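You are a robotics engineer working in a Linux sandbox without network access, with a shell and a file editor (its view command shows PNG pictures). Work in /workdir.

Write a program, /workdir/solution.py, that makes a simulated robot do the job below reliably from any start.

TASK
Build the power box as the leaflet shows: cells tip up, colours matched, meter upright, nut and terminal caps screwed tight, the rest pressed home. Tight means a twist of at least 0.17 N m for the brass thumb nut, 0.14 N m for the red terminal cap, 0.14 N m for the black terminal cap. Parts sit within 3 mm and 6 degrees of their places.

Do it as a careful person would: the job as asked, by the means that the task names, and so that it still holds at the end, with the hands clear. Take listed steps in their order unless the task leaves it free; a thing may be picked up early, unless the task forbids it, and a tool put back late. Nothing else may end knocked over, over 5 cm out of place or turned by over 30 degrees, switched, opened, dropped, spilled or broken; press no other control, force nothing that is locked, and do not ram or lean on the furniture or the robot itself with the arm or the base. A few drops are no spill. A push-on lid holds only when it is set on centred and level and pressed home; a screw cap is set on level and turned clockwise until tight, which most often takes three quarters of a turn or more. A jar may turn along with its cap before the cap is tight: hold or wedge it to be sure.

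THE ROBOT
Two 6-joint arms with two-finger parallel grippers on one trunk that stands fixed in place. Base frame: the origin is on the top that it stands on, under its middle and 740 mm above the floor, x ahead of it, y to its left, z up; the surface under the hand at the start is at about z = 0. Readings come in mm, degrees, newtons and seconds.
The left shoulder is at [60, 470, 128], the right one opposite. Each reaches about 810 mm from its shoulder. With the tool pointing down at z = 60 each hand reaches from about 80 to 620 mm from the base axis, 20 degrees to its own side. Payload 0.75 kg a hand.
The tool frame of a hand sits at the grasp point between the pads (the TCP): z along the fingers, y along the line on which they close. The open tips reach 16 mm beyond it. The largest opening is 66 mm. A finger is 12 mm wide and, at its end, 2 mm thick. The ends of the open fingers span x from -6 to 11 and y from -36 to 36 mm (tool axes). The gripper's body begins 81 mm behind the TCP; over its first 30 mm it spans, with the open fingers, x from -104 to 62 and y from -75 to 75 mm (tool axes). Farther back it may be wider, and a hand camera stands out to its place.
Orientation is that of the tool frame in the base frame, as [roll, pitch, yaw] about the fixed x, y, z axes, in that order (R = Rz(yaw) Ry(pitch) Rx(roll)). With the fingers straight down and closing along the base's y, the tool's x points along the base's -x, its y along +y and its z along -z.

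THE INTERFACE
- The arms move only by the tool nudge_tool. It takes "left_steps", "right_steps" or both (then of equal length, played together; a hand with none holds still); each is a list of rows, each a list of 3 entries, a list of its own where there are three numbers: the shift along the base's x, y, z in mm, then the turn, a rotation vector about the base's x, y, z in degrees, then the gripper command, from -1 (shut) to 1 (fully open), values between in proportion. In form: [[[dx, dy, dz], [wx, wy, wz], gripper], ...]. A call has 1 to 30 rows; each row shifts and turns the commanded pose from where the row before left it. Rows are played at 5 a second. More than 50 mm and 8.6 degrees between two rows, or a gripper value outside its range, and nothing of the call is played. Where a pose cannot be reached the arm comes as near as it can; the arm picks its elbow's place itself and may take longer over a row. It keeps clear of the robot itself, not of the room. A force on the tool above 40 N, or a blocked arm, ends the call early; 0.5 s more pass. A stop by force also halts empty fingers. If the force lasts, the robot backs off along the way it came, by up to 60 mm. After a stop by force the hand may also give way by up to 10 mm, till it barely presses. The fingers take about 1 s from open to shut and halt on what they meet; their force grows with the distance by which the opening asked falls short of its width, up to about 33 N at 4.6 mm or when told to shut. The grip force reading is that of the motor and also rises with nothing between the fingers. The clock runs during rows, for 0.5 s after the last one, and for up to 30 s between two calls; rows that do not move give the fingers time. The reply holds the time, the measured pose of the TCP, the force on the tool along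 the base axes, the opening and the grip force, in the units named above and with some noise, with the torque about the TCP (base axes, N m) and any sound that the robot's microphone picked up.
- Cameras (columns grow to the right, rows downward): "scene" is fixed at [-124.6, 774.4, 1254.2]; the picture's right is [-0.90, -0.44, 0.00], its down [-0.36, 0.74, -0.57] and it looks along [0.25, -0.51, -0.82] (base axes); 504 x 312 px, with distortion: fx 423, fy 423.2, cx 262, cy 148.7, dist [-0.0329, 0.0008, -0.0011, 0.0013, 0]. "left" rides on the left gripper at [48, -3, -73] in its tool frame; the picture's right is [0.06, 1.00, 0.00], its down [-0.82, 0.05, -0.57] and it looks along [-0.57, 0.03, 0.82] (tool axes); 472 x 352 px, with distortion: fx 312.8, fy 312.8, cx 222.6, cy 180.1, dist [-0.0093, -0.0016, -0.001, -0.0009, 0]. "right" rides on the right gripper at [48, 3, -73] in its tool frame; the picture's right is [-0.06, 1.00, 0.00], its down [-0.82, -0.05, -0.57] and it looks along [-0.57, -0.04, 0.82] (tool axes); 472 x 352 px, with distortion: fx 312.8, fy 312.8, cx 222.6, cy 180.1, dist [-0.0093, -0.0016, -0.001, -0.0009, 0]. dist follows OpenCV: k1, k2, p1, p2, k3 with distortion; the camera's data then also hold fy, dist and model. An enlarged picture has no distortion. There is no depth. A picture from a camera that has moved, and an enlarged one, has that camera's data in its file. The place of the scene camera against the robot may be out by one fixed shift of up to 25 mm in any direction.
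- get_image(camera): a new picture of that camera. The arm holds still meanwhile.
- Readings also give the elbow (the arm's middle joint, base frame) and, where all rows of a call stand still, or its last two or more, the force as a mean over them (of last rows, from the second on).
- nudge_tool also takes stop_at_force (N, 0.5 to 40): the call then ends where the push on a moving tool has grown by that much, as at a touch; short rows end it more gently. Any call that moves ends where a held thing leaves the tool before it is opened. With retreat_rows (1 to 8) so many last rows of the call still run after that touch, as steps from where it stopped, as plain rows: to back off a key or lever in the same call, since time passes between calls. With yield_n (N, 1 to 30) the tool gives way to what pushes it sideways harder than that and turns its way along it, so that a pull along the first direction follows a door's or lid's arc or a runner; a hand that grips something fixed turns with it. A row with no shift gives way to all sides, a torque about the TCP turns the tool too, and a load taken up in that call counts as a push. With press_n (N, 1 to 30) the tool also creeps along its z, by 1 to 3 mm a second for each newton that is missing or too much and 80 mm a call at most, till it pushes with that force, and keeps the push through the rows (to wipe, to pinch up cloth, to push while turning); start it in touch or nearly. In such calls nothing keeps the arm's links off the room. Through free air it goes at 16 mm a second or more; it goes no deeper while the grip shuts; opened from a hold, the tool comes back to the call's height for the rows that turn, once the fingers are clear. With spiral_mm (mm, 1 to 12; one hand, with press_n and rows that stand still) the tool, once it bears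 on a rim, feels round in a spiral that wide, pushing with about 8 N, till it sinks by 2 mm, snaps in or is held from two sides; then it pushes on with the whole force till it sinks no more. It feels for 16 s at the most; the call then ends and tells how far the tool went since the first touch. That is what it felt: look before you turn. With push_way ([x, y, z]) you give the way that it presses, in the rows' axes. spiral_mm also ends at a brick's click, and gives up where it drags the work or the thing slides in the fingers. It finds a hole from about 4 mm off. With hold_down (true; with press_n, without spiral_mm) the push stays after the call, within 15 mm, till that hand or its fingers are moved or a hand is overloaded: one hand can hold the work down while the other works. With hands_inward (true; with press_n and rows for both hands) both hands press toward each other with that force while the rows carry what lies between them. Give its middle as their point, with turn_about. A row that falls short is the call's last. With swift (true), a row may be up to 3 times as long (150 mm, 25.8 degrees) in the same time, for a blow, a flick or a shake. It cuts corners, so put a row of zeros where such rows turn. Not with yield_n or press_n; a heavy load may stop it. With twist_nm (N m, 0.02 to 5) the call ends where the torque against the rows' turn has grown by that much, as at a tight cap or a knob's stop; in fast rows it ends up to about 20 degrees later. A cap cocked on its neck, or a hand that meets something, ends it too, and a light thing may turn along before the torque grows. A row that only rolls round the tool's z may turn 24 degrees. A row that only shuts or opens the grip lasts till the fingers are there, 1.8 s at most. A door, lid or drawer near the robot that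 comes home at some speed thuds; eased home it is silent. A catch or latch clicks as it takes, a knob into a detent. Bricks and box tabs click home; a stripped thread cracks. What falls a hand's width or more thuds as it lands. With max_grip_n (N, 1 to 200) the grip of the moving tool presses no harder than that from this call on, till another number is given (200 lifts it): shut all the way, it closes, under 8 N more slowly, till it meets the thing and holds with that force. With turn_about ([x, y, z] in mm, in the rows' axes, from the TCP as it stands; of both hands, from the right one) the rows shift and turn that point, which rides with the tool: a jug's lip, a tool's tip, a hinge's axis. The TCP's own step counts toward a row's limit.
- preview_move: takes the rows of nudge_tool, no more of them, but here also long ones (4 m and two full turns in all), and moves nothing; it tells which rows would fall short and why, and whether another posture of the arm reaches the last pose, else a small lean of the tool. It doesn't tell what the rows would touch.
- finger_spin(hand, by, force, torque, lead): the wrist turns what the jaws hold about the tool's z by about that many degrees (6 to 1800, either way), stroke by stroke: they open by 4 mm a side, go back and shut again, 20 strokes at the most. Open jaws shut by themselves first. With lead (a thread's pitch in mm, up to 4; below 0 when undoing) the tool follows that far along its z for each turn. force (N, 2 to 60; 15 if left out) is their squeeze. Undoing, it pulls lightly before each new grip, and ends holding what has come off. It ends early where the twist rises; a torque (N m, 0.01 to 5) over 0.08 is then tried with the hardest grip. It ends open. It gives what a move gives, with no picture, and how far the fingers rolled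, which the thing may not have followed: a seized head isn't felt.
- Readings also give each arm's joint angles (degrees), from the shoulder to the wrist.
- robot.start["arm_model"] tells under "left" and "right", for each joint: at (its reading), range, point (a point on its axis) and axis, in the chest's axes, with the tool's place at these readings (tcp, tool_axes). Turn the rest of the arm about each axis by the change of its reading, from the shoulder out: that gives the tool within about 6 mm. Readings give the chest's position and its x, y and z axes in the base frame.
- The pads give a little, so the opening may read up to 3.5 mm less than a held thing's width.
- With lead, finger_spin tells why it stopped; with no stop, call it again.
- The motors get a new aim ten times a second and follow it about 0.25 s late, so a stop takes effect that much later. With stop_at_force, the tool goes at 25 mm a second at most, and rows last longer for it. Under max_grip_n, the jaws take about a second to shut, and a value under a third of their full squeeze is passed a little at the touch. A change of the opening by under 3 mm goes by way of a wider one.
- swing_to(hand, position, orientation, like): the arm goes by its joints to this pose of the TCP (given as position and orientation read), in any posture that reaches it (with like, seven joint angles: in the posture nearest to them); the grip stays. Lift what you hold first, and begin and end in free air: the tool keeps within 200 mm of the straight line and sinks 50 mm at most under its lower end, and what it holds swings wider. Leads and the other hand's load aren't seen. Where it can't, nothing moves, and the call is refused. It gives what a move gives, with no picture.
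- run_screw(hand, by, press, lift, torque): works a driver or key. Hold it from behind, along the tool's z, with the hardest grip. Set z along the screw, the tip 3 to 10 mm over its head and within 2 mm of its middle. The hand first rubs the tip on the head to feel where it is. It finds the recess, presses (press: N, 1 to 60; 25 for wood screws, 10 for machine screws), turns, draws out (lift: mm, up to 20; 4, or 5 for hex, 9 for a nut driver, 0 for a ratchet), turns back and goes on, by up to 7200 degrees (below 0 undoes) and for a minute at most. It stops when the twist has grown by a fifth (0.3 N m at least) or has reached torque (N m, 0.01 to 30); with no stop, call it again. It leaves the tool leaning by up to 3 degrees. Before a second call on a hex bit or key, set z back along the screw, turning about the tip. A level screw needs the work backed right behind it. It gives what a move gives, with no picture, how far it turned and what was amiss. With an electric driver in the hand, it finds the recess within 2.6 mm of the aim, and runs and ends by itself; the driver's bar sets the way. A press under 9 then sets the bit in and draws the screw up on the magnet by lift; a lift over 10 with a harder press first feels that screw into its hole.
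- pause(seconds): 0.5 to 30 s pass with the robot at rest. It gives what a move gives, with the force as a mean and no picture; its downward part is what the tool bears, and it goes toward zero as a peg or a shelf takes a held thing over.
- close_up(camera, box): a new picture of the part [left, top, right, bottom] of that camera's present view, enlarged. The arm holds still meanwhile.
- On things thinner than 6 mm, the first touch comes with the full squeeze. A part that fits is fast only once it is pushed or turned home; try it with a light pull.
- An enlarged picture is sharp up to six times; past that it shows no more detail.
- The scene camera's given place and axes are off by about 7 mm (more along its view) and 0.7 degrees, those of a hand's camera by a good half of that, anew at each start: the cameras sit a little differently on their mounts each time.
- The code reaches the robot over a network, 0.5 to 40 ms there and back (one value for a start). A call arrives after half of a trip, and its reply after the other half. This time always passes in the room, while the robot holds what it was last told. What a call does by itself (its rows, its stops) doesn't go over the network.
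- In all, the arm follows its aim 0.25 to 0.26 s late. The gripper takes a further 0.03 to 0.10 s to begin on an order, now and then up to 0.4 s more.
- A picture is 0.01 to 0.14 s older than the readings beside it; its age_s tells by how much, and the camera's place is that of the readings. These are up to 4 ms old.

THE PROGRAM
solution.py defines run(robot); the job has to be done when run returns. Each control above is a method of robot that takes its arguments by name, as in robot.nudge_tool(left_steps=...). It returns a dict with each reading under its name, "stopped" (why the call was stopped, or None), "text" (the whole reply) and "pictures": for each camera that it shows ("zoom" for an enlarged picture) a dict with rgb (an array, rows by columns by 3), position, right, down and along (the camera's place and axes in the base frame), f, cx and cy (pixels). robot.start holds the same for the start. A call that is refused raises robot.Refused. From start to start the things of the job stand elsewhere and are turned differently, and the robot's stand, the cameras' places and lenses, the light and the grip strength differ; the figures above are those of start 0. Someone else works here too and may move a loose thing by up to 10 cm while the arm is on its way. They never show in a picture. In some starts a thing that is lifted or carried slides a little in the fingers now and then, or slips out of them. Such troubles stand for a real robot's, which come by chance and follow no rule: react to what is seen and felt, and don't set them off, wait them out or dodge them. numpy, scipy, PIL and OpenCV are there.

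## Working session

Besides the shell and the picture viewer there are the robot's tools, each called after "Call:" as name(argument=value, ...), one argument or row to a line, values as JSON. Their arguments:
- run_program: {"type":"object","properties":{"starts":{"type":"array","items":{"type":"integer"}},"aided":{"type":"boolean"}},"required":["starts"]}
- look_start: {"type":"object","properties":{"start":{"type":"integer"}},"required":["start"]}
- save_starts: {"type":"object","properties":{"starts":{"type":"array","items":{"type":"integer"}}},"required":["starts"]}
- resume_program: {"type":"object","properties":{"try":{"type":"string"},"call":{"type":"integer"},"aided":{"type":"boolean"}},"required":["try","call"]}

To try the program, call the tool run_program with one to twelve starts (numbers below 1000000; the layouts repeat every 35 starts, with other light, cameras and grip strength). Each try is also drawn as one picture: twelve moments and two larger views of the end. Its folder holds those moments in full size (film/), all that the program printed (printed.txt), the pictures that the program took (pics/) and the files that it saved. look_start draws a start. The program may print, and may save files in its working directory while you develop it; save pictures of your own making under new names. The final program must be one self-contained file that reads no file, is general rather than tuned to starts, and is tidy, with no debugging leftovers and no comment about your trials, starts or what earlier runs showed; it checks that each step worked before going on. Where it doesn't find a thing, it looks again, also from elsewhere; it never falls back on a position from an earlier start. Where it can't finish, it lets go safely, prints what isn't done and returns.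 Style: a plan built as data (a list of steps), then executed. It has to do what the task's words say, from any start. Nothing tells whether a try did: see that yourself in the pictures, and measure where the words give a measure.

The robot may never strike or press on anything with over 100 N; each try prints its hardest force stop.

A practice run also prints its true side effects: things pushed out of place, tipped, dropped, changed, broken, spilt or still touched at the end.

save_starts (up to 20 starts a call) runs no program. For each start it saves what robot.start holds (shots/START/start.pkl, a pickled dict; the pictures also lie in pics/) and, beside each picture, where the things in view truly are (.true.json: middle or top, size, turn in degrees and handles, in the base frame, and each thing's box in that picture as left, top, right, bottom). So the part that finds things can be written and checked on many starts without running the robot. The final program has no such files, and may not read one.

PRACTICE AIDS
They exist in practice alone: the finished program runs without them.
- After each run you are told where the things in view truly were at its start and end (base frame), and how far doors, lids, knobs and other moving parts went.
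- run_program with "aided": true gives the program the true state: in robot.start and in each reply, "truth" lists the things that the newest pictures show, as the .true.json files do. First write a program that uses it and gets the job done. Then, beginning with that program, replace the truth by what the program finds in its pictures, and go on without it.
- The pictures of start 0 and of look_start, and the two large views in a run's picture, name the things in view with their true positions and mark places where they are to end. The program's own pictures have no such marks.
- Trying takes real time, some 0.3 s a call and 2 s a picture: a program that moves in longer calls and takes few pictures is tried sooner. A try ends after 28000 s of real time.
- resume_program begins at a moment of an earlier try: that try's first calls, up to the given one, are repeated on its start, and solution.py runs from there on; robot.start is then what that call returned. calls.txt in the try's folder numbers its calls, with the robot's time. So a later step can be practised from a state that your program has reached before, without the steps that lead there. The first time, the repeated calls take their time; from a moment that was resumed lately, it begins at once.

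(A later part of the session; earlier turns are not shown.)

```bash
cd /workdir && cat audit.py && ./build.sh /tmp/tail.py; cat /tmp/tail.py; cat build.sh; cat src/c_jaws.py src/c_parts.py
```

```text
exec(open('/workdir/dev.py').read())
def paths(run):
    S=list(each(f'/workdir/runs/{run}/states.pkl'));last={};B=None;k=-1
    for d in each(f'/workdir/runs/{run}/trace.pkl'):
        h=d['hand'];prev=last.get(h);last[h]=d
        while k+1<len(S) and S[k+1]['calls']<d['call']: k+=1;B=state(run,S[k]['calls'])
        if B is None or prev is None or S[k]['step']>19: continue
        arm=B.arms[HANDS.index(h)];T=arm.order(prev['aim']);Q=[]
        for a,w,g in d['args'][h+'_steps']:
            for f in(.5,.5): T=pose(rot(np.array(w)*f)@T[:3,:3],T[:3,3]+np.array(a)*f);q=ik(h,T);Q.append(q+arm.sag(q))
        yield B,PLAN[S[k]['step']],arm,d,prev,Q
if __name__=='__main__':
  for run in sorted(os.path.basename(r) for a in sys.argv[1:] for r in glob.glob(f'/workdir/runs/{a.replace("_","_start")}*')):
    for B,step,arm,d,prev,Q in paths(run):
        if norm(arm.tool_at(prev['q'])[:3,3]-arm.tool_at(d['q'])[:3,3])<15 and np.abs(prev['q']-d['q']).max()<20: continue
        things=[t for t in B.things if t.kind.name!=step.part and t.shape is not TRAY];op=d['reply'][arm.hand+'_opening']
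        cl=np.vstack([apply(t.T,t.shape.cloud) for t in things]).astype(np.float32);own=np.concatenate([[i]*len(t.shape.cloud) for i,t in enumerate(things)])
        R=[B.room(cl,arm.tool_at(q),op) for q in Q];i=int(np.argmin(R))
        if R[i]<float(os.environ.get('L',4)):
            L=apply(inv(arm.tool_at(Q[i])),cl);j=gripper_distance(L,op).argmin()
            if L[j,2]<-35: print(run,d['call'],step.part,'room %.1f'%R[i],f'{i}/{len(Q)}',things[own[j]].kind.name,L[j].round(),flush=True)
def run(robot): dev_run(robot)
#!/bin/bash
# dev build: build.sh tail.py
cd /workdir; cat src/head.py src/x_debug.py src/[a-m]_*.py src/x_truth.py $1 > solution.py; python3 -m py_compile solution.py
# ---------------------------------------------------------------- the gripper, in its tool frame

WIDEST, TIP = 66.0, 16.0
PAD = np.array([2.5, 0, 11])    # where the fingers press
SIGHT = unit(PAD - [48, 0, -73])  # the way from the camera to there


class Jaws:
    """The two fingers at some opening, as their own camera sees them."""

    middle, radius = np.zeros(3), 50.0

    def __init__(self, opening):
        pad = opening / 2 - 0.1
        self.front, self.back, self.outer = np.array([[8.5, pad, TIP], [-1.5, pad, TIP], [8.5, pad + 1.6, TIP]])
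        self.outer_way, self.back_way = np.array([0.189, 0.472, -1]), np.array([-0.363, 0.101, -1])

    def rims(self):
        """Points on the fingers' outline, its direction there and the step of tone across it."""
        points, ways = [], []
        for a, b, count in ((self.outer + 30 * self.outer_way, self.outer, 30), (self.outer, self.front, 2),
                            (self.front, self.back, 14), (self.back, self.back + 45 * self.back_way, 30)):
            line, way = np.linspace(a, b, count + 2)[1:-1], np.tile(unit(b - a), (count, 1))
            points += [line, line * [1, -1, 1]]
            ways += [way, way * [-1, 1, -1]]
        points = np.concatenate(points)
        return points, np.concatenate(ways), np.tile([1.0, 0.2, 0.3], (len(points), 1))

    def hulls(self):
        """The corners of each finger."""
        corners = np.array([(x, y, TIP - depth) for depth in (0, 62)
                            for x, y in itertools.product(*zip((self.outer + depth * self.outer_way)[:2],
                                                               (self.back + depth * self.back_way)[:2]))])
        return corners, corners * [1, -1, 1]


def gripper_distance(points, opening):
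    """Roughly how far points of the tool frame are from the gripper; below 0 inside."""
    def most(*values):
        return functools.reduce(np.maximum, values)

    x, y, back = points[..., 0], np.abs(points[..., 1]), TIP - points[..., 2]
    out = y - opening / 2
    finger = most(-back, back - 90, x - 9 - 0.19 * back, np.minimum(-6 - x, -2 - 0.37 * back - x) * 0.95,
                  np.abs(x) - 25, -out, (out - 2.2 - 0.48 * back) * 0.9, out - 29)
    rail = most(84 - back, back - 130, np.abs(x) - 22, y - 78)
    bracket = most(95 - back, back - 165, -106 - x, x, y - 30)
    camera = most(86 - back, back - 125, -x, x - 64, y - 25)
    wrist = most(97 - back, back - 255, np.abs(x) - 42, y - 48)
    return -most(-finger, -rail, -bracket, -camera, -wrist)


BODY_CORNERS = np.array([(x, y * side, z) for side in (-1, 1) for x, y, z in (
    (-106, 30, -79), (-106, 30, -149), (64, 25, -70), (64, 25, -109), (22, 78, -68), (-22, 78, -68),
    (42, 48, -239), (-42, 48, -239))], float)
TIP_CORNERS = np.array([(-2.5, 0, TIP), (8.5, 0, TIP)])


# ---------------------------------------------------------------- the kit (origin of each part: middle of its underside)

WOOD, CARD, WHITE, GREY, BLACK = (165, 132, 92), (175, 165, 130), (220, 215, 200), (150, 147, 140), (38, 37, 35)
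RED, BLUE, YELLOW, GREEN, OLIVE = (175, 42, 36), (45, 88, 175), (200, 165, 32), (40, 130, 75), (74, 85, 50)
ORANGE, COPPER, BRASS, SMOKE = (210, 108, 42), (130, 68, 32), (130, 98, 20), (105, 98, 78)

THREAD_PITCH = 1.0
CELL_PLACES = [(x, y) for x in (-51, -77, -25) for y in (27, -27)]
FUSE_PLACES = {"red": (6, RED), "blue": (27, BLUE), "yellow": (48, YELLOW)}

BASE = Shape(
    box(0, 0, 210, 122, 0, 12, BLACK, 1.5), box(0, 0, 192, 102, 12, 20, GREY, 1.5),
    *[disc(x, y, 25.3, 20, 37.5, BLACK, 0, [disc(x, y, 19.2)]) for x, y in CELL_PLACES],
    *[disc(x, 0, 6, 20, top, None, 1) for x, top in ((-81, 97), (-51, 106), (-21, 97))],
    *[box(x, -27, 12, 33, 20, 32, colour, 0, [box(x, -27, 4, 25)]) for x, colour in FUSE_PLACES.values()],
    *[box(x, 26, 25, 25, 20, 32, BLACK, 0, [box(x, 26, 17, 17)]) for x in (11, 44)],
    box(80, 0, 13, 59, 20, 32, BLACK, 0, [box(80, 0, 5, 51)]))
HOOD = Shape(
    box(0, 0, 200, 110, 0, 100, SMOKE, 0, [box(0, 0, 194, 104)]),
    box(0, 0, 200, 110, 100, 104, OLIVE, 0, [disc(74, y, 29.3) for y in (-28, 28)]),
    disc(36, 0, 6, 104, 116, None, 0.8), disc(-70, -30, 22, 104, 107, RED, 0.3), disc(-70, 30, 22, 104, 107, BLACK, 0.3),
    *[disc(-70, y, 6, 107, 119, BRASS, 1) for y in (-30, 30)],
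    box(0, 0, 12, 80, 123, 136, BLACK, 2), *[box(0, y, 10, 10, 104, 123, BLACK, 1) for y in (-35, 35)])
LID = Shape(*HOOD.prisms[1:])
TRAY = Shape(
    box(0, 0, 194, 184, 0, 5, CARD),
    *[disc(x, y, 25.3, 5, 22.5, GREY, 0, [disc(x, y, 20)]) for x in (-23, -73) for y in (-20, 25, 70)],
    *[box(56, y, 33, 12.5, 5, 17, GREY, 0, [box(56, y, 25, 4)]) for y in (-4.5, 32.5, 69.5)],
    box(48.5, -64, 59, 13.5, 5, 17, GREY, 0, [box(48.5, -64, 51, 5)]))
CELL = Shape(disc(0, 0, 18, 0, 54, GREEN), disc(0, 0, 18, 54, 63, WHITE), disc(0, 0, 18, 63, 64, GREEN, 0.8),
             disc(0, 0, 8.6, 64, 65, None))
PLATE = Shape(box(0, 0, 80, 60, 0, 8, ORANGE, 0.3, [disc(x, 0, 7.4) for x in (-30, 0, 30)]),
              *[box(0, y, 68.5, 8.2, 8, 8.1, COPPER) for y in (-22, 22)])
NUT = Shape(disc(0, 0, 25, 5, 15, BRASS, 0.5, [disc(0, 0, 7)]), disc(0, 0, 14, 0, 5, BRASS, 0, [disc(0, 0, 7)]))
WIDER_NUT = Shape(disc(0, 0, 29.6, 5, 16, BRASS, 0, [disc(0, 0, 8.8)]), disc(0, 0, 16, 0, 5, BRASS))
RELAY = Shape(box(0, 0, 25, 25, 10, 36, BLACK, 1.6), box(0, 0, 16, 16, 0, 10, None, 0.5),
              box(0, 0, 16.8, 16.8, 36, 36.1, WHITE, 0, [box(0, 0, 14.2, 14.2)]))
CHARGER = Shape(box(0, 0, 10.6, 66.2, 11.5, 55, GREY, 0.6), box(0, 0, 3.8, 50, 0, 11.5, GREEN, 0.3),
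                *[box(0, 6.27 * i, 16, 1.8, 13, 55, GREY) for i in range(-5, 6)])
KNOB = Shape(disc(0, 0, 22.25, 0.8, 16.75, ORANGE, 0.3), *[disc(0, 0, 19, z, z + 0.1, ORANGE) for z in (18.25, 0)])
METER = Shape(disc(0, 0, 36, 13.5, 26, WHITE, 1.2), disc(0, 0, 28, 0, 13.5, None, 0.5),
              disc(0, 0, 31.8, 26, 26.1, BLACK, 0, [box(0, 8.5, 40, 30)]))
DIAL = Shape(*METER.prisms, *[disc(*rz(-17)[:2, 1] * r - [0, 6.5], 1.2, 26, 26.2, RED) for r in range(17)],
             *[disc(*rz(a)[:2, 1] * r - [0, 6.5], 1.0, 26, 26.1, BLACK) for a in range(-48, 49, 12) for r in (15, 16, 17)])
OUTLET = Shape(disc(0, 0, 36, 13.5, 26, BLUE, 1.2), disc(0, 0, 28, 0, 13.5, None, 0.5),
               *[box(0, y, 14.6, 5.9, 26, 26.1, WHITE) for y in (-4.7, 4.7)],
               *[box(0, y, 12.6, 3.8, 26.1, 26.2, BLACK) for y in (-4.7, 4.7)])


def fuse_shape(colour):
    return Shape(box(0, 0, 9, 29, 12, 33, colour, 1), box(0, 0, 3, 24, 0, 12, None))


def cap_shape(colour):
    return Shape(disc(0, 0, 24.9, 1.7, 18.3, colour, 0.3), *[disc(0, 0, 20.8, z, z + 0.1, colour) for z in (20.2, 0)])
```

```bash
cd /workdir && cat dev.py src/x_debug.py src/x_truth.py; ls src/z* 2>/dev/null
```

```text
import pickle,time,json,glob,os,sys
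from PIL import Image
from plot import panel,grid
for f in ['head','x_debug']+sorted(os.path.basename(p)[:-3] for p in glob.glob('/workdir/src/[a-m]_*.py')):
    exec(compile(open(os.environ.get('SRC','/workdir/src')+f'/{f}.py').read(),f'src/{f}.py','exec'))
DBG['quiet']=True
def load_views(run,tags=None):
    out=[];f=open(f'/workdir/runs/{run}/views.pkl','rb');n=-1
    while True:
        try: d=pickle.load(f)
        except EOFError: return out
        n+=1
        if tags and not (d['tag'] in tags if not callable(tags) else tags(d,n)): continue
        d['rgb']=cv2.imdecode(d['png'],1);v=View(d);v.number=n
        for k in('q','opening','hand','errors','given','call','tag'): setattr(v,k,d[k])
        v.bias=d.get('bias',np.eye(4));v.reading=d.get('reading',d['q'])
        v.arm=arm_of(v);v.arm.adopt(v);out.append(v)
def arm_of(v):
    a=Arm.__new__(Arm);a.hand=v.hand;a.errors=v.errors.copy();a.given_mount=v.given;a.bias=v.bias;a.q=v.q;a.opening=v.opening;a.side=1 if v.hand=='left' else -1;a.held=a.hold=None;a.grip=66;return a
def truth(n):
    seen={}
    for c in ['scene','left','right']:
        for t in json.load(open(f'/workdir/shots/{n if os.path.exists(f"/workdir/shots/{n}") else n%35}/pics/000_{c}.true.json'))['things']: seen[(t['name'],tuple(t['centre']))]=t
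    return list(seen.values())
def sheet(ims,cols,out='/tmp/a.png',w=None):
    h=max(i.shape[0] for i in ims);ww=max(i.shape[1] for i in ims)
    M=np.zeros((h*((len(ims)+cols-1)//cols),ww*cols,3),np.uint8)
    for k,i in enumerate(ims): M[h*(k//cols):h*(k//cols)+i.shape[0],ww*(k%cols):ww*(k%cols)+i.shape[1]]=i
    if w: M=cv2.resize(M,None,fx=w/M.shape[1],fy=w/M.shape[1],interpolation=cv2.INTER_AREA)
    Image.fromarray(M).save(out)
def draw(view,shape,T,img=None,k=1,others=(),text=None,gamma=.7):
    if img is None: img=cv2.resize((255*(view.rgb/255.)**gamma).astype(np.uint8),None,fx=k,fy=k)
    if text: cv2.putText(img,text,(3,14),0,.5,(255,255,0),1,cv2.LINE_AA)
    if shape is None: return img
    o=outline_of(view,shape,T,others,pitch=5)
    if len(o.points)==0: return img
    for p,s in zip((o.pixels(T)[0]+.5)*k-.5,o.signed):
        cv2.circle(img,(int(p[0]*16),int(p[1]*16)),10,(0,255,255) if s else (255,0,255),-1,cv2.LINE_AA,4)
    return img
S11=[0,1,2,3,4,7,10,14,20,27,29,30]
def bundle(build,par,free,obs,iters=8,reach=(8,6,4,4,3,3,3,3),sig=3.,priors=None):
    """obs: list of [views,T]"""
    par=dict(par);p0=dict(par);T0=[o[1].copy() for o in obs]
    for it in range(iters):
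        rc=reach[min(it,len(reach)-1)]
        sh=build(**par);n=len(free);N=n+6*len(obs)
        shs=[build(**{**par,k:par[k]+1e-4}) for k in free]
        H=np.zeros((N,N));g=np.zeros(N);sc=[]
        for i,ob in enumerate(obs):
            vs,T=ob
            for v in vs:
                o=outline_of(v,sh,T,pitch=5)
                if len(o.points)<5: continue
                eye=apply(inv(T),v.camera[:3,3]);sp=1.5 ** round(math.log(max(5/v.scale(apply(T,sh.middle)),0.7),1.5))
                allp=sh.edges(eye,sp)[1]
                from scipy.spatial import cKDTree
                idx=cKDTree(allp).query(o.points)[1]
                at,nrm,place,worth=o.seek(T,rc);w=max(.8,rc*.35)
                share=worth*np.exp(-.5*(place/w)**2);share*=(o.weight/(share.sum(1)+.25))[:,None]/w**2
                J=np.zeros((len(at),N))
                J[:,n+6*i:n+6*i+6]=edge_slopes(v,apply(T,o.points),nrm,apply(T,sh.middle))
                for j,s2 in enumerate(shs):
                    e=s2.edges(eye,sp)[1]
                    if len(e)==len(allp): J[:,j]=np.sum((v.project(apply(T,e[idx]))-at)*nrm,1)/1e-4
                J[np.abs(J)>500]=0
                H+=J.T@(J*share.sum(1)[:,None]);g+=J.T@np.sum(share*place,1)
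                sc.append(o.weight@np.max(worth*np.exp(-.5*(place/1.3)**2),1)/o.weight.sum())
            P=spread(30,10) if priors is None else priors
            s_=slice(n+6*i,n+6*i+6);H[s_,s_]+=P;g[s_]+=P@change_between(T,T0[i],sh.middle)
        for j,k in enumerate(free): H[j,j]+=1/sig**2;g[j]+=(p0[k]-par[k])/sig**2
        d=np.linalg.solve(H,g)
        for j,k in enumerate(free): par[k]+=d[j]
        for i,ob in enumerate(obs): ob[1]=moved(ob[1],sh.middle,d[n+6*i:n+6*i+6])
    sd=np.sqrt(np.diag(np.linalg.inv(H)))
    print('score %.2f'%np.mean(sc),' '.join(f'{k}={par[k]:.1f}' for j,k in enumerate(free)))
    return par
def defaults(f):
    import inspect
    return {k:v.default for k,v in inspect.signature(f).parameters.items()}
def fits(run): return {(n,k):T for n,k,T in each(f'/workdir/runs/{run}/fits.pkl')}
def show(run,numbers,cols=3,k=1,w=None,ret=False,overlay=True):
    F=fits(run) if os.path.exists(f'/workdir/runs/{run}/fits.pkl') else {};ims=[]
    for v in load_views(run,lambda d,n:n in numbers):
        im=draw(v,None,None,k=k,text=f'{run[4:]} #{v.number} {v.tag}')
        for (n,name),T in F.items():
            if n==v.number and overlay: draw(v,KINDS[name].shape,T,im,k=k)
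        ims.append(im)
    if ret: return ims
    sheet(ims,cols,w=w)
def flat(v,T,z,half=20,k=10,gridstep=5):
    g=np.arange(-half*k,half*k)/k;X,Y=np.meshgrid(g,-g)
    im=sample((255*(v.rgb/255.)**.7).astype(np.uint8),v.project(apply(T,np.dstack([X,Y,X*0+z]))))
    for a in range(0,2*half*k,gridstep*k):
        for b in range(0,2*half*k,gridstep*k): cv2.circle(im,(a,b),2 if a==b==half*k else 1,(255,0,255),-1)
    return im
exec(open('/workdir/src/x_truth.py').read())
S14=[0,1,3,4,5,6,8,9,10,11]
def scene_data(run):
    """calibrated full views of the untouched table, and the true things"""
    s=int(run.split('start')[1])
    if run.startswith('011'):
        V=[v for v in load_views(run,['survey','finger']) if v.f<400];E=dict(zip(HANDS,pickle.load(open('cal11.pkl','rb'))[s][0]))
    else:
        A=load_views(run);E={v.hand:v.errors for v in A if np.abs(v.errors).max()>0};V=[v for v in A[:28] if v.f<400 and v.hand in E]
    for v in V: v.arm.errors=E[v.hand].copy();v.arm.adopt(v)
    for h in HANDS:
        W=[v for v in V if v.hand==h];g=W and white_balance(W)
        for v in W: v.arm.gains=g
    T=[t for t in map(thing_from_truth,truth(s)) if t];b=T[0]
    d=[v.on_level(v.project(apply(S,b.shape.middle)),b.middle[2])-b.middle for v in V for S,sc in [slid(v,b.shape,b.T,14)] if sc>.35]
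    f=fit(V,b.shape,shift(*np.median(d,0))@b.T,spread((5,5,.1),(.1,.1,.1)),reaches=(4,3));d=f.T[:3,3]-b.T[:3,3]
    for t in T: t.T=shift(*d)@t.T
    return V,T
RUNS=[f'011_start{s}' for s in S11]
def tiles(s):
    V=load_views(f'011_start{s}',['tile']);E=dict(zip(HANDS,pickle.load(open('cal11.pkl','rb'))[s][0]))
    for v in V: v.arm.errors=E[v.hand].copy();v.arm.adopt(v)
    return V
S19=[37,38,40,42,43,47,48,55,56,61,63,64]
def survey_data(s,run='019'):
    base,G=pickle.load(open(f'runs/{run}_start{s}/base.pkl','rb'));out=[]
    for v in load_views(f'{run}_start{s}'):
        v.arm.gains=G[v.hand]
        if not np.abs(v.errors[:6]).max(): continue
        if v.f<320: out.append((v,[]))
        else: out[-1][1].append(v)
    T=[t for t in map(thing_from_truth,truth(s)) if t];d=base[:3,3]-T[0].T[:3,3]
    for t in T: t.T=shift(*d)@t.T
    return base,out,T
def state(run,call):
    d=[d for d in each(f'/workdir/runs/{run}/states.pkl') if d['calls']<=call][-1]
    arms=[Arm.__new__(Arm) for _ in range(2)];B=Bench(arms)
    T=B.things=[Thing(KINDS[t['kind']],t['own']) for t in d['things']];get=lambda i:None if i is None else T[i]
    for t,s in zip(T,d['things']): vars(t).update(s,kind=t.kind,carrier=get(s['carrier']))
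    vars(B).update(d['bench'])
    for a,s in zip(arms,d['arms']): a.bias=np.eye(4);a.wall=250 if s['hand']=='left' else -470-B.low[1];vars(a).update(s,held=get(s['held']))
    return B
import time,pickle,re
np.set_printoptions(suppress=True,precision=2,linewidth=200)
DBG=dict(calls=0,t=0,views=0,quiet=False)
class Capped(BaseException): pass
def LOG(*a):
    if DBG['quiet']: return
    with open('log.txt','a') as f: print('%4d %6.1f'%(DBG['calls'],DBG['t']),*[round(float(x),2) if isinstance(x,float) else x for x in a],file=f)
def TRACE(arm,control,arguments):
    DBG['calls']+=1;DBG['t']=arm.reply['t']
    if DBG['calls']>DBG.get('cap',1e9): LOG('CAPPED');raise Capped
    extra=[l for l in arm.reply['text'].split('\n') if l.strip() and 'joints allow' not in l and not re.match(r'(t|left_[a-z_ ]+|right_[a-z_ ]+|chest \w+):',l)]
    with open('trace.pkl','ab') as f: pickle.dump(dict(call=DBG['calls'],hand=arm.hand,control=control,args=arguments,aim=arm.aim.copy(),q=arm.q.copy(),held=arm.held and arm.held.kind.name,tag=DBG.get('tag'),reply={k:v for k,v in arm.reply.items() if k not in('pictures','truth')}),f)
    a={k:(len(v) if k.endswith('steps') else v) for k,v in arguments.items()}
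    LOG('      >',control[:6],a,arm.tool[:3,3],'F',arm.force,'M',arm.reply[arm.hand+'_torque'],'w',arm.opening,arm.reply[arm.hand+'_grasp_force'],'STOP '+arm.reply['stopped'] if arm.reply['stopped'] else '',' / '.join(extra)[:400])
def KEEP(arm,view):
    DBG['calls']+=1;view.number=DBG['views'];DBG['views']+=1
    with open('views.pkl','ab') as f:
        pickle.dump(dict(png=cv2.imencode('.png',view.rgb)[1],f=view.f,cx=view.centre[0]+PIXEL_ORIGIN,cy=view.centre[1]+PIXEL_ORIGIN,right=view.read[:3,0],down=view.read[:3,1],along=view.read[:3,2],position=view.read[:3,3],q=view.q,opening=view.opening,hand=arm.hand,errors=arm.errors.copy(),given=arm.given_mount,bias=arm.bias,reading=view.reading,call=DBG['calls'],tag=DBG.get('tag')),f)
def PS(T):
    return '[%.1f %.1f %.1f | %.1f %.1f %.1f]'%(*T[:3,3],*Rotation.from_matrix(T[:3,:3]).as_euler('xyz',degrees=True))
import warnings;warnings.filterwarnings('ignore','Gimbal')
def FIT(view,kind,T):
    if DBG['quiet']: return
    with open('fits.pkl','ab') as f: pickle.dump((view.number,kind.name,T),f)
def wrap(a, period=360.0): return (a + period / 2) % period - period / 2
NAMES={'power box base':'base','power box hood':'hood','battery cell':'cell','contact plate':'plate','brass thumb nut':'nut','finned charger':'charger','switch knob':'knob','charging outlet':'outlet','volt meter':'meter','red terminal cap':'red cap','black terminal cap':'black cap'}
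def thing_from_truth(t):
    k=KINDS.get(NAMES.get(t['name'],t['name']))
    if k is None: return None
    R=rz(t['yaw'])@ry(t['tilt']);return Thing(k,pose(R,np.array(t['centre'])-R@k.shape.middle-[0,0,.5*(k.shape.high[2]%2>.5)]))
def dev_leaflet():
    return np.array([(495+z*.4,y,z) for y in range(-230,260,14) for z in range(0,260,14)],float)
class Spy:
    """keeps the newest truth"""
    def __init__(s,robot): s.robot=robot;s.start=robot.start;s.Refused=robot.Refused;DBG['truth']=robot.start.get('truth',[]);DBG['all']={}
    def __getattr__(s,n):
        def f(**k):
            r=getattr(s.robot,n)(**k)
            if r.get('truth'):
                DBG['truth']=r['truth']
                for t in r['truth']: DBG['all'][t['name'],tuple(t['centre'])]=t
            return r
        return f
def TRUTH(arm,thing,carrier,place):
    arm and arm.look();T=[(thing_from_truth(t),t) for t in DBG['truth']]
    c=[x for x in T if x[0] and x[0].kind is carrier.kind];m=[x for x in T if x[0] and x[0].kind is thing.kind]
    if c and m:
        d=[(apply(inv(c[0][0].T),x[0].middle)-place-thing.shape.middle,x[1]) for x in m];d=min(d,key=lambda x:norm(x[0]))
        LOG('  TRUTH',thing.kind.name,d[0],'yaw',d[1]['yaw'],'tilt',d[1]['tilt'],d[1]['foot_top_z'],'carrier',c[0][1]['centre'],c[0][1]['yaw'])
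def WITNESS(site,arm,tag):
    o=[a for a in site.bench.arms if a is not arm][0];thing=arm.held or site.thing
    if DBG.get('witness'):
        DBG['tag']='w'+tag;v=o.look(apply(site.frame,thing.shape.middle*.5),280 if thing.shape is HOOD else 170);DBG['tag']=None
        FIT(v,site.carrier.kind,site.carrier.T);FIT(v,thing.kind,arm.tool@arm.hold if arm.held else thing.T);LOG('  witness',tag,v.number)
    TRUTH(None,thing,site.carrier,site.step.place)
def dev_run(robot,run=None,call=None,upto=99,skip=0,hook=None,spare=550):
    import resource
    try: return dev_run2(robot,run,call,upto,skip,hook,spare)
    except Capped: print('capped')
    finally: LOG('USAGE',resource.getrusage(0).ru_maxrss//1000,'MB',time.process_time())
def dev_run2(robot,run,call,upto,skip,hook,spare):
    if run: B,first=dev_resume(robot,run,call)
    else: B=Builder(Spy(robot));B.prepare();first=skip
    c0=DBG['calls'];DBG['cap']=c0+spare
    if hook: hook(B)
    for i,step in list(enumerate(PLAN))[first:upto]:
        CHECKPOINT(B,i);LOG('=====',i,step.part);DBG['cap']=min(DBG['calls']+450,c0+spare+60*(i-first+1))
        try: B.carry_out(step)
        except Failed as e:
            LOG('GAVE UP',e);print('gave up',step.part,e);return B
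        except Exception:
            import traceback;LOG('CRASH',traceback.format_exc());print('crash',step.part,traceback.format_exc()[-300:])
            try: B.recover(None)
            except Exception: return B
            if step.part in('hood','plate'): return B
    CHECKPOINT(B,99);DBG['cap']+=100
    if upto>20: B.persist(B.finish)
    B.persist(B.stand_back);LOG('END',B.heard,B.unheard)
    return B
def CHECKPOINT(B,i):
    T=B.bench.things;ix=lambda t:None if t is None else T.index(t);arrays=lambda o:{k:v for k,v in vars(o).items() if isinstance(v,np.ndarray)}
    d=dict(step=i,calls=DBG['calls'],things=[{**{k:v for k,v in vars(t).items() if k not in('shape',)},'kind':t.kind.name,'carrier':ix(t.carrier)} for t in T],
        arms=[{**{k:v for k,v in vars(a).items() if k not in('robot','lens','reply','heard')},'held':ix(a.held)} for a in B.arms],bench=arrays(B.bench),scout=arrays(B.scout),heard=list(B.heard),unheard=B.unheard,
        sites=[(PLAN.index(s.step),ix(s.thing),B.arms.index(s.fitter),s.grasp) for s in B.sites])
    with open('states.pkl','ab') as f: pickle.dump(d,f)
def each(path):
    try:
        f=open(path,'rb')
        while True: yield pickle.load(f)
    except (EOFError,FileNotFoundError): return
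def dev_resume(robot,run,call):
    robot=Spy(robot);st=dict(robot.start)
    if 'left_position' not in st: st=robot.pause(seconds=.5);DBG['calls']+=1
    st['pictures']={h:robot.get_image(camera=h)['pictures'][h] for h in HANDS};robot.start=st;DBG['calls']+=2+call
    B=Builder(robot)
    d=[d for d in each(f'/workdir/runs/{run}/states.pkl') if d['calls']<=call][-1]
    T=B.bench.things=[Thing(KINDS[t['kind']],t['own']) for t in d['things']];get=lambda i:None if i is None else T[i]
    for t,s in zip(T,d['things']): vars(t).update(s,kind=t.kind,carrier=get(s['carrier']))
    for a,s in zip(B.arms,d['arms']): vars(a).update(s,held=get(s['held']));a.note(st)
    vars(B.bench).update(d['bench']);vars(B.scout).update(d['scout'])
    B.heard[:]=d['heard'];B.unheard=d['unheard']
    for i,t,a,g in d['sites']:
        s=Site(B.handler,PLAN[i]);s.thing,s.arm,s.fitter,s.grasp=T[t],B.arms[a],B.arms[a],g;B.sites.append(s)
    return B,d['step']
def TELL(arm,*names):
    arm.look();LOG('  TELL',[(t['name'][-6:],t['centre'],t['yaw'],t['tilt'],t['foot_top_z']) for t in DBG['truth'] if any(n in t['name'] for n in names)])
```

```bash
cd /workdir && time L=3 ./py audit.py 039 033; ./st 039
```

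```text
033_start177 360 plate room -8.2 29/32 hood [  0. -70. -77.]
033_start177 363 plate room -14.8 7/8 hood [  6. -56. -83.]
033_start177 367 plate room -10.0 1/28 hood [ 11. -68. -93.]
033_start177 659 blue fuse room 0.8 7/8 relay [-24.  47. -41.]
033_start177 725 blue fuse room 2.8 6/8 relay [-22. -52. -39.]
033_start178 899 meter room -16.8 15/18 black cap [  25.   31. -144.]
033_start180 378 plate room 2.9 31/34 hood [-16. -64. -37.]
033_start180 381 plate room -9.7 7/8 hood [  9. -68. -78.]
033_start188 1027 black cap room -1.7 25/28 red cap [-75.  19. -81.]
033_start197 535 yellow fuse room -1.7 7/8 plate [ 19. -70. -70.]
033_start197 716 hood room -0.1 7/8 relay [ 24.  46. -64.]
033_start197 822 meter room -2.3 5/8 hood [-40. -46. -83.]
033_start198 791 outlet room 0.0 7/8 hood [-67. -26. -79.]
033_start201 1011 knob room 0.8 7/8 hood [-67.   2. -78.]
033_start203 669 charger room -7.0 13/20 plate [ -96.  -23. -142.]
033_start203 673 charger room -0.4 1/60 plate [-106.  -27. -147.]
033_start203 682 charger room 0.8 39/44 cell [-106.   31. -149.]
033_start223 628 yellow fuse room -3.6 7/8 relay [ 18. -26. -51.]
033_start223 1016 black cap room 2.4 27/30 red cap [-88.  30. -77.]
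039_start257 729 charger room 2.7 7/8 cell [ 67.  26. -84.]
039_start260 598 blue fuse room -29.1 29/32 plate [  -8.   16. -110.]
039_start260 684 relay room -7.7 9/10 hood [  7. -70. -77.]
039_start260 692 relay room 2.9 0/60 hood [-24. -42. -36.]
039_start261 839 red cap room -0.7 25/26 hood [-17.  77. -70.]
039_start261 846 red cap room 2.3 0/50 hood [-24.  80. -78.]
039_start262 475 nut room -14.7 9/60 hood [  3.  63. -83.]
039_start262 670 relay room -2.5 7/8 plate [ 20.  75. -72.]
039_start262 749 charger room -4.6 11/22 plate [  57.  -20. -100.]
039_start262 841 knob room 0.0 7/8 hood [-60.  26. -79.]
039_start262 899 meter room -2.8 9/10 hood [-74. -24. -82.]
039_start262 900 meter room -15.9 1/2 hood [-75. -14. -95.]
039_start264 794 red cap room 2.3 7/8 hood [-74.  27. -77.]
039_start265 383 cell room -21.5 37/42 base [ -0. -48. -90.]
039_start265 853 relay room -3.7 9/12 base [  60.   21. -105.]
039_start265 1027 knob room 1.2 7/8 hood [-64.  13. -78.]
039_start266 703 relay room -5.6 3/8 hood [ 16. -66. -87.]
039_start266 925 charger room -9.6 18/22 outlet [-93.  20. -89.]
039_start245: ?| cel@114 t| cel@155 t| cel@182 t| cel@213 t| cel@247 t| cel@284 t| pla@320 [329:fingers missed the plate ]t| nut@365 [381:nut slipped out of the fin]?Ptwwwwwww| redf@501 t| bluf@534 t| yelf@566 t| rel@598 t| rel@625 Pt| cha@668 P[697:charger slipped out of the]?P[831:charger slipped out of the]?[865:charger slipped out of the]?Pt| hoo@947 tp| kno@992 t(pop)p| out@1036 t| met@1062 t| redc@1095 t(pop)w(pop)wwwwp| blac@1177 t(pop)wwww(pop)wpp end@1296
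039_start256: ?| cel@119 t| cel@147 t| cel@180 t| cel@212 t| cel@245 tttttttttt[392:cell did not go in ]Pt| cel@434 t| pla@475 t| nut@501 twwwwwww| redf@601 t| bluf@632 t| yelf@662 t| rel@692 Pt| rel@743 t| cha@772 P[798:charger is not where it wa]?Ptttt[908:charger has turned in the ]P[924:charger is not where it wa]?Pt| hoo@985 tp| kno@1029 t| out@1055 tp| met@1086 tp| redc@1118 t(pop)wwwwwp| blac@1210 (pop)twwwwwpp end@1315
039_start257: ?| cel@164 t| cel@200 t| cel@229 tp| cel@269 t| cel@312 [327:fingers missed the cell ]t| cel@363 Pt| pla@416 t| nut@451 twwwwwww| redf@543 t| bluf@572 Pt| yelf@626 t| rel@655 t| rel@686 t| cha@718 P[743:charger is not where it wa]?Pt| hoo@804 tp| kno@845 t(pop)p| out@888 t| met@923 tp| redc@963 ttt(pop)wwwwwp| blac@1071 t(pop)wwwwwpp end@1178
039_start260: ?| cel@206 t| cel@240 [248:cell slipped out of the fi]?t| cel@303 t| cel@335 t| cel@367 t| cel@396 Pt| pla@444 t| nut@471 twwwwwww| redf@561 t| bluf@590 t| yelf@624 t| rel@652 t| rel@679 t| cha@716 [725:charger is not where it wa]?Pt| hoo@793 tp| kno@832 tp| out@870 tp| met@909 t(pop)pp| redc@965 t(pop)wwwwwp| blac@1062 t(pop)wwwwwpp end@1169
039_start261: ?| cel@128 t| cel@164 t| cel@200 t| cel@229 t| cel@268 t| cel@303 t| pla@344 t| nut@380 twwwwwww| redf@478 t| bluf@513 t| yelf@542 t| rel@580 t| rel@609 t| cha@634 Pt| hoo@692 tp| kno@731 t| out@756 t| met@787 t| redc@815 [817:red cap is not where it wa]?tt(pop)wwwwwp| blac@925 t(pop)wwwwwpp end@1017
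039_start262: ?| cel@184 t| cel@227 t| cel@261 t| cel@295 t| cel@336 t| cel@373 t| pla@414 t| nut@440 [448:nut slipped out of the fin]?Ptwwwwwww| redf@571 t| bluf@603 t| yelf@638 t| rel@665 t| rel@705 t| cha@738 Pt| hoo@793 tp| kno@831 t(pop)p| out@873 t| met@895 t| redc@926 t(pop)wwwwwp| blac@1010 t(pop)w(pop)wwwwpp end@1118
039_start263: ?| cel@187 t| cel@223 t| cel@259 t| cel@299 t| cel@329 t| cel@370 Pt| pla@420 ttt| nut@469 twwwwwww| redf@569 t| bluf@604 t| yelf@634 [636:yellow fuse is not where i]?Pt| rel@702 Pt| rel@753 t| cha@785 Pt| hoo@849 Ptp| kno@907 t(pop)p| out@948 t| met@972 t| redc@995 t(pop)wwwwwp| blac@1080 tw(pop)wwwwpp end@1186
039_start264: ?| cel@125 t| cel@153 t| cel@183 t| cel@220 tp| cel@270 t| cel@308 t| pla@334 t| nut@360 twwwwwww| redf@443 t| bluf@476 t| yelf@515 t| rel@540 t| rel@571 t| cha@605 Pt| hoo@653 tp| kno@699 t| out@726 t| met@749 t| redc@784 t(pop)wwwwwp| blac@874 t(pop)wwwwwpp end@982
039_start265: ?| cel@219 t| cel@246 t| cel@283 t| cel@323 Pt| cel@374 t| cel@404 (F)[421:left arm was stopped: stop](F)[436:left arm was stopped: stop](F)[450:left arm was stopped: stop][465:cell slipped out of the fi]?[490:cell slipped out of the fi]?[517:cell slipped out of the fi]?[545:cell slipped out of the fi]?t| pla@594 t| nut@621 twwwwwww| redf@710 t| bluf@744 t| yelf@770 t| rel@804 t| rel@836 P[863:relay is not where it was ]?t| cha@930 t| hoo@972 tp| kno@1017 t| out@1051 tt(pop)p| met@1094 tp| redc@1133 ttw(pop)wwwwp| blac@1234 t(pop)wwwwwpp end@1332
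039_start266: ?| cel@192 [200:cell slipped out of the fi]?t| cel@241 t| cel@272 t| cel@306 t| cel@332 t| cel@372 t| pla@408 t| nut@438 twwwwwwww| redf@543 t| bluf@579 t| yelf@614 t| rel@642 t| rel@676 Ptttttttttt[850:relay did not go in ]Pt| cha@899 Ptt| hoo@967 [972:hood is not where it was s]???CAPPED end@1420
039_start269: ?| cel@162 t| cel@193 t| cel@221 t| cel@252 t| cel@288 t| cel@327 t| pla@368 t| nut@396 twwwwwww| redf@485 t| bluf@519 t| yelf@551 t| rel@583 t| rel@612 t| cha@643 PttppC[761:charger does not sit in it]tppC[821:charger does not sit in it]tp| hoo@863 tp| kno@906 tt[948:knob has turned in the fin]Pt(pop)p| out@1013 tp| met@1049 t| redc@1073 t(pop)wwwwwp| blac@1156 tt(pop)wwwwwpppppRESEATtpp end@1370
039_start270: ?| cel@115 t| cel@148 t| cel@185 t| cel@225 t| cel@255 t| cel@293 t| pla@329 t| nut@359 twwwwwww| redf@441 t| bluf@465 t| yelf@498 t| rel@523 t| rel@553 t| cha@584 Pt| hoo@630 tp| kno@669 t| out@693 t| met@725 t| redc@756 twwwww(pop)p| blac@844 t(pop)wwwwwpp end@940
real	0m36.013s
user	0m35.010s
sys	0m0.398s
```

```bash
cd /workdir && W=230 ./rng 039_260 679 692; echo; W=230 ./rng 039_262 895 903; echo; W=230 ./rng 039_265 404 470
```

```text
679 > l{5} [319.47 44.99 101.89] F [ 1.1 -0.5 -7.4] M [-0.32, -0.09, 0.04] w 28.9 0.0 
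679 ===== 12 relay
679 route relay 77 [('right', '[458.8 -68.9 43.5 | -178.0 18.0 138.8]', '[319.8 69.5 65.3 | -179.8 18.1 -92.3]')]
679 travel left [ 0. -12. 95. -15. 90. 90.] level 0 0 slack 9.31
680 > l{11} [385.37 419.32 284. ] F [11.5 -1.5 4.4] M [0.14, -0.31, 0.11] w 28.9 0.1 
680 travel right [ 51.91 52.61 35.82 -16.81 98.45 91.4 ] level 130 0 slack 5.81
681 > r{21} [451.17 -57.42 85.49] F [ -9.4 -11.4 -0.3] M [0.04, -0.21, 0.01] w 37.2 0.0 
682 locate relay view 317 0.76 1.0 known 0.82 best relay 0.82 [ 1.17 1.05 -2.56 1.58 -1.03 1.61] [460.8 -69.8 -2.2 | 0.3 0.1 49.8]
683 > r{1} [447.13 -58.5 90.07] F [18.7 25.2 2.3] M [-0.18, 0.17, -0.07] w 37.2 0.0 
684 > r{5} [459.15 -68.42 42.53] F [2.8 3.1 4.6] M [-0.18, 0.28, -0.08] w 37.2 0.1 
690 between view 318 0.7 0.99 [-0.18 -0.01 1.17 0.21 0.23 -0.26]
691 > r{1} [459.08 -68.65 43.19] F [16. 19.2 -0.3] M [-0.23, 0.1, -0.06] w 23.9 31.6 
691 gripped 23.9 of 25
691 travel right [ 60.97 41.08 42.21 9.02 83.64 -27.91] level 130 0 slack 5.67
692 > r{30} [332.16 58.59 166.9 ] F [ 7.7 13.2 0.8] M [-0.23, 0.02, 0.0] w 23.9 31.2 

895 > r{5} [319.91 -86.1 183.44] F [ -9.8 -12.4 -6. ] M [0.23, -0.22, -0.02] w 39.6 0.0 
895 ===== 17 meter
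895 route meter 50 [('right', '[454.4 -87.2 34.0 | 178.8 7.4 -14.2]', '[372.1 -90.9 136.5 | 179.9 9.0 -149.0]')]
895 travel right [ 41.98 51.36 38.09 5.41 94.47 -124.71] level 130 0 slack 3.91
896 > r{19} [459.92 -86.93 78.84] F [18.8 17.7 1.9] M [-0.28, 0.19, 0.02] w 47.6 0.2 
897 locate meter view 361 0.49 1.0 known 0.79 best meter 0.55 [ 0.01 0.24 1.19 -0.03 -0.35 0.14] [455.5 -88.0 -0.0 | -2.2 0.0 46.1]
898 > r{1} [459.61 -87.14 83.3 ] F [ 0.4 -0.4 -6. ] M [0.24, -0.17, -0.03] w 47.6 0.2 
899 > r{5} [454.54 -87.94 41.62] F [8.1 7.1 3. ] M [-0.23, 0.23, 0.01] w 47.6 0.0 

404 INSPECT cell view 241 0.71 121 [-0.3 -1.4 1.4 | -2.7 0.8 -0.0]
404 TRUTH cell [-0.14 0.31 0. ] yaw -126.0 tilt 0 [20.0, 85.0] carrier [266.0, 21.0, 53.0] -38.0
404 ===== 5 cell
404 travel left [-12.29 -4.4 98.46 -21.93 112.01 -39.51] level 0 0 slack 4.01
405 > l{9} [284.45 353.44 244.92] F [10.9 -2.3 2.4] M [-0.1, 0.04, 0.03] w 66.1 0.0 
406 travel left [-72.38 6.4 89.58 0.52 111.93 -85.51] level 0 0 slack 12.0
407 > l{9} [154.17 189.43 212.9 ] F [-2.9 10.4 -2.8] M [0.04, 0.17, -0.02] w 66.1 0.1 
408 travel left [-53.4 13.7 86.46 38. 107.74 102.1 ] level 0 0 slack 12.0
409 > l{22} [352.91 272.97 215.56] F [-6.3 6.7 -0.5] M [0.13, 0.23, 0.22] w 66.1 0.1 
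410 STUDY cell view 242 0.77 1.0 known 0.69 best cell 0.77 [ 1.83 1.09 6.44 -5.17 10.08 0.73] [293.3 336.6 9.2 | 107.8 85.6 -147.4]
410 route cell 112 [('left', '[276.5 403.4 18.9 | 175.2 -28.3 -73.0]', '[92.0 163.0 68.6 | 180.0 63.0 135.0]'), ('left', '[100.8 151.8 70.8 | 180.0 -4.0 105.0]', '[224.7 18.5 90.9 | 179.7 -3.8 -8.4]')]
410 route cell 112 [('left', '[276.5 403.4 18.9 | 175.2 -28.3 -73.0]', '[92.0 163.0 68.6 | 180.0 63.0 135.0]'), ('left', '[100.8 151.8 70.8 | 180.0 -4.0 105.0]', '[224.7 18.5 90.9 | 179.7 -3.8 -8.4]')]
410 route cell 112 [('left', '[276.5 403.4 18.9 | 175.2 -28.3 -73.0]', '[92.0 163.0 68.6 | 180.0 63.0 135.0]'), ('left', '[100.8 151.8 70.8 | 180.0 -4.0 105.0]', '[224.7 18.5 90.9 | 179.7 -3.8 -8.4]')]
410 travel left [ 12.65 -13.63 146.21 -35.01 54.77 -69.05] level 70 0 slack 7.01
411 > l{30} [274.83 417.2 89.66] F [8.5 1.2 0.1] M [0.01, 0.28, -0.19] w 30.1 0.2 
412 > l{5} [273.39 421.27 54.49] F [ 0. -0.2 6.2] M [-0.1, 0.29, -0.26] w 30.1 0.2 
413 locate cell view 245 0.75 0.68 known 0.77 best cell 0.81 [-0.79 -2.02 -6.16 -1.15 -0.19 0.17] [292.6 334.6 3.7 | -103.4 79.1 1.9]
414 > l{1} [273.08 421.64 50.24] F [0.8 0.1 4.8] M [-0.17, 0.3, -0.2] w 30.1 0.1 
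415 > l{4} [275.83 402.51 18.92] F [-0.6 1.4 12.7] M [1.12, 0.37, -0.03] w 30.1 0.0 
421 > l{1} [279.11 400.89 18.38] F [-4.9 -2.5 5.2] M [1.17, -0.12, 0.37] w 30.1 0.0 STOP stopped in row 1 (left hand): the force on the tool passed its limit at 44 N (the readings are from after the stop); the commanded pose is no
421 TROUBLE the left arm was stopped: stopped in row 1 (left hand): the force on the tool passed its limit at 44 N (the readings are from after the stop); the commanded pose is now the measured one 
422 > l{4} [278.95 417.49 49.24] F [ 2. -0.8 -8.3] M [0.13, -0.25, 0.22] w 30.1 0.0
422 travel left [ -3.26 -17.39 110.99 -32.09 94.36 -71.88] level 0 0 slack 7.6
423 > l{7} [292.79 354.13 244.97] F [ 1.6 0.2 -6.1] M [-0.11, -0.34, 0.21] w 66.1 0.2
424 travel left [-72.33 6.56 89.31 0.59 112.03 -85.35] level 0 0 slack 12.0
425 > l{12} [155.06 189.63 212.81] F [-3.1 10.9 -4.6] M [-0.42, 0.0, 0.0] w 66.1 0.0
426 travel left [-53.41 13.92 86.1 38.07 107.8 102.27] level 0 0 slack 12.0
427 > l{22} [355.12 272.01 216.12] F [-3.5 3.3 -0.6] M [0.12, 0.05, 0.09] w 66.1 0.0
428 STUDY cell view 246 0.77 1.0 known 0.81 best cell 0.77 [ 0.84 2.15 5.71 1.44 -1.87 -0.08] [293.4 336.8 8.9 | -97.2 77.1 7.8]
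428 route cell 126 [('left', '[276.1 403.4 18.3 | 177.5 -28.6 -74.0]', '[92.0 163.0 68.6 | 180.0 63.0 135.0]'), ('left', '[100.8 151.8 70.8 | 180.0 -4.0 105.0]', '[224.7 18.5 90.9 | 179.7 -3.8 -8.4]')]
428 route cell 126 [('left', '[276.1 403.4 18.3 | 177.5 -28.6 -74.0]', '[92.0 163.0 68.6 | 180.0 63.0 135.0]'), ('left', '[100.8 151.8 70.8 | 180.0 -4.0 105.0]', '[224.7 18.5 90.9 | 179.7 -3.8 -8.4]')]
428 route cell 126 [('left', '[276.1 403.4 18.3 | 177.5 -28.6 -74.0]', '[92.0 163.0 68.6 | 180.0 63.0 135.0]'), ('left', '[100.8 151.8 70.8 | 180.0 -4.0 105.0]', '[224.7 18.5 90.9 | 179.7 -3.8 -8.4]')]
428 travel left [ 12.9 -15.1 147.75 -36.05 53.19 -67.26] level 70 0 slack 7.44
429 > l{30} [272.15 416.99 89.11] F [ 8.4 1.6 -0.2] M [-0.04, 0.28, -0.19] w 30.1 0.0
430 > l{5} [270.92 420.67 53.09] F [-0.1 0.5 6. ] M [-0.11, 0.27, -0.25] w 30.1 0.1
431 locate cell view 249 0.75 0.65 known 0.81 best cell 0.81 [-0.6 -2.13 -5.45 -0.94 -0.26 0.05] [292.8 334.7 4.0 | -101.5 76.9 3.7]
432 > l{1} [271.03 420.25 49.92] F [ 0.7 -0.2 5.6] M [-0.14, 0.26, -0.23] w 30.1 0.1
433 > l{4} [276.02 403.76 18.73] F [-3.3 1. 16.7] M [1.66, 0.47, 0.03] w 30.1 0.0
436 > l{1} [278.5 402.92 18.5 ] F [-1.1 0.5 8. ] M [1.45, 0.41, 0.04] w 30.1 0.1 STOP stopped in row 1 (left hand): the force on the tool passed its limit at 40 N (the readings are from after the stop); the commanded pose is now t
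436 TROUBLE the left arm was stopped: stopped in row 1 (left hand): the force on the tool passed its limit at 40 N (the readings are from after the stop); the commanded pose is now the measured one 
437 > l{4} [276.24 420.08 49.64] F [ 1.9 -2.4 -9.1] M [0.15, -0.28, 0.22] w 30.1 0.0
437 travel left [ -3.25 -17.36 110.92 -32.09 94.39 -71.92] level 0 0 slack 8.58
438 > l{7} [293.49 354.91 245.93] F [ 2.1 0.2 -6.1] M [-0.1, -0.32, 0.18] w 66.1 0.1
439 travel left [-72.28 6.59 89.23 0.61 112.09 -85.33] level 0 0 slack 12.0
440 > l{12} [155.74 190.34 211.8 ] F [-2.7 10.3 -4.2] M [-0.43, -0.05, 0.01] w 66.1 0.0
441 travel left [-53.37 13.95 86.01 38.09 107.84 102.32] level 0 0 slack 12.0
442 > l{22} [355.1 273.19 216.41] F [-1.8 1.7 1.1] M [0.23, 0.21, 0.26] w 66.1 0.0
443 STUDY cell view 250 0.77 1.0 known 0.81 best cell 0.77 [ 0.5 2.17 5.67 -1.03 6.05 -0.1 ] [293.4 336.8 9.3 | -106.7 83.0 -1.5]
443 route cell 137 [('left', '[277.1 403.8 18.1 | 170.6 -28.7 -70.7]', '[92.0 163.0 68.6 | 180.0 63.0 135.0]'), ('left', '[100.8 151.8 70.8 | 180.0 -4.0 105.0]', '[224.7 18.5 90.9 | 179.7 -3.8 -8.4]')]
443 route cell 137 [('left', '[277.1 403.8 18.1 | 170.6 -28.7 -70.7]', '[92.0 163.0 68.6 | 180.0 63.0 135.0]'), ('left', '[100.8 151.8 70.8 | 180.0 -4.0 105.0]', '[224.7 18.5 90.9 | 179.7 -3.8 -8.4]')]
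443 route cell 137 [('left', '[277.1 403.8 18.1 | 170.6 -28.7 -70.7]', '[92.0 163.0 68.6 | 180.0 63.0 135.0]'), ('left', '[100.8 151.8 70.8 | 180.0 -4.0 105.0]', '[224.7 18.5 90.9 | 179.7 -3.8 -8.4]')]
443 travel left [ 13.46 -10.12 143.7 -34.5 57.83 -70.08] level 70 0 slack 7.91
444 > l{30} [276.96 418.25 88.94] F [ 9. 1. -0.9] M [-0.06, 0.33, -0.24] w 30.1 0.0
445 > l{5} [276.8 422.67 52.02] F [1.1 0.3 4.9] M [-0.12, 0.33, -0.23] w 30.1 0.1
446 locate cell view 253 0.73 0.65 known 0.81 best cell 0.79 [-0.99 -2.37 -5.65 -1.11 -0.07 0.25] [292.5 334.5 4.3 | -115.6 82.8 -10.1]
447 > l{1} [277.27 428.06 57.58] F [ 2.1 -0.5 -6.9] M [0.29, -0.21, 0.09] w 30.1 0.0
448 > l{5} [278.84 402.91 20.34] F [-2. 0.9 26.2] M [2.7, 0.72, 0.04] w 30.1 0.1
450 > l{1} [280.83 402.27 20.14] F [0. 0.1 7.5] M [1.42, 0.44, -0.01] w 30.1 0.1 STOP stopped in row 1 (left hand): the force on the tool passed its limit at 40 N (the readings are from after the stop); the commanded pose is now t
450 TROUBLE the left arm was stopped: stopped in row 1 (left hand): the force on the tool passed its limit at 40 N (the readings are from after the stop); the commanded pose is now the measured one 
451 > l{4} [281.57 419.97 52.2 ] F [ 1.3 0.1 -7.6] M [0.13, -0.24, 0.22] w 30.1 0.1
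451 travel left [ -3.31 -17.42 110.97 -32.09 94.41 -71.9 ] level 0 0 slack 10.09
452 > l{7} [291.79 353.5 243.94] F [ 2.7 -0.2 -6.2] M [-0.14, -0.33, 0.23] w 66.1 0.1
453 travel left [-72.41 6.54 89.29 0.58 112.08 -85.37] level 0 0 slack 12.0
454 > l{12} [154.56 190.23 213.1 ] F [-2.8 9.5 -4.9] M [-0.37, -0.01, -0.01] w 66.1 0.1
455 travel left [-53.48 13.88 86.09 38.07 107.84 102.28] level 0 0 slack 12.0
456 > l{22} [354.71 272.5 215.14] F [-6.8 8.6 -3.3] M [-0.09, 0.13, 0.01] w 66.1 0.0
457 STUDY cell view 254 0.77 1.0 known 0.81 best cell 0.77 [ 0.89 2.33 5.69 -1.21 9.6 -1.24] [292.9 336.7 9.3 | 120.2 86.4 -135.3]
457 route cell 145 [('left', '[277.4 400.6 23.0 | -176.5 28.8 106.1]', '[215.2 8.5 85.5 | 179.8 -62.7 36.8]')]
457 route cell 145 [('left', '[277.4 400.6 23.0 | -176.5 28.8 106.1]', '[215.2 8.5 85.5 | 179.8 -62.7 36.8]')]
457 route cell 145 [('left', '[277.4 400.6 23.0 | -176.5 28.8 106.1]', '[215.2 8.5 85.5 | 179.8 -62.7 36.8]')]
457 travel left [ 12.07 -15.07 146.55 -35.44 54.79 111.02] level 0 0 slack 2.77
458 > l{16} [274.53 419.23 58.98] F [ 8.5 2.2 -1.9] M [-0.16, 0.32, -0.22] w 30.1 0.0
459 locate cell view 257 0.76 1.0 known 0.81 best cell 0.82 [0.09 2.06 0.18 3.1 0.75 0.45] [293.3 338.8 7.6 | -83.4 78.0 21.4]
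460 > l{1} [275.41 415.04 52.99] F [0.7 2. 4.5] M [-0.26, 0.25, -0.08] w 30.1 0.0
461 > l{4} [276.56 402.29 26.26] F [0.9 1.9 6. ] M [-0.12, 0.29, -0.26] w 30.1 0.1
463 between view 258 0.71 1.0 [-0.17 -0.23 -0.31 -0.3 -0.08 0.02]
464 > l{1} [277.27 401.79 24.86] F [-1.9 1.6 3.4] M [-0.11, 0.28, -0.27] w 16.7 32.9
464 gripped 16.7 of 18
464 travel left [-89.4 49.49 40.64 58.03 119.59 72.8 ] level 70 0 slack 2.57
465 > l{30} [281.03 401.58 91.76] F [ 2.3 -0.6 5.5] M [0.02, 0.28, -0.18] w 0.0 26.3 STOP stopped in row 5 (left hand): the held thing left the tool; the commanded pose is now the measured one
465 TROUBLE the cell slipped out of the fingers 
466 > l{4} [278.78 416.8 124.12] F [ 2. -1.9 -7.2] M [0.0, -0.36, 0.18] w 0.0 26.1
466 travel left [-61.18 -8.08 78.55 38.11 94.04 142.62] level 0 0 slack 12.0
467 > l{19} [333.65 237.96 377.41] F [-2.6 9.1 -8.8] M [-0.32, -0.1, -0.22] w 66.1 0.1
```

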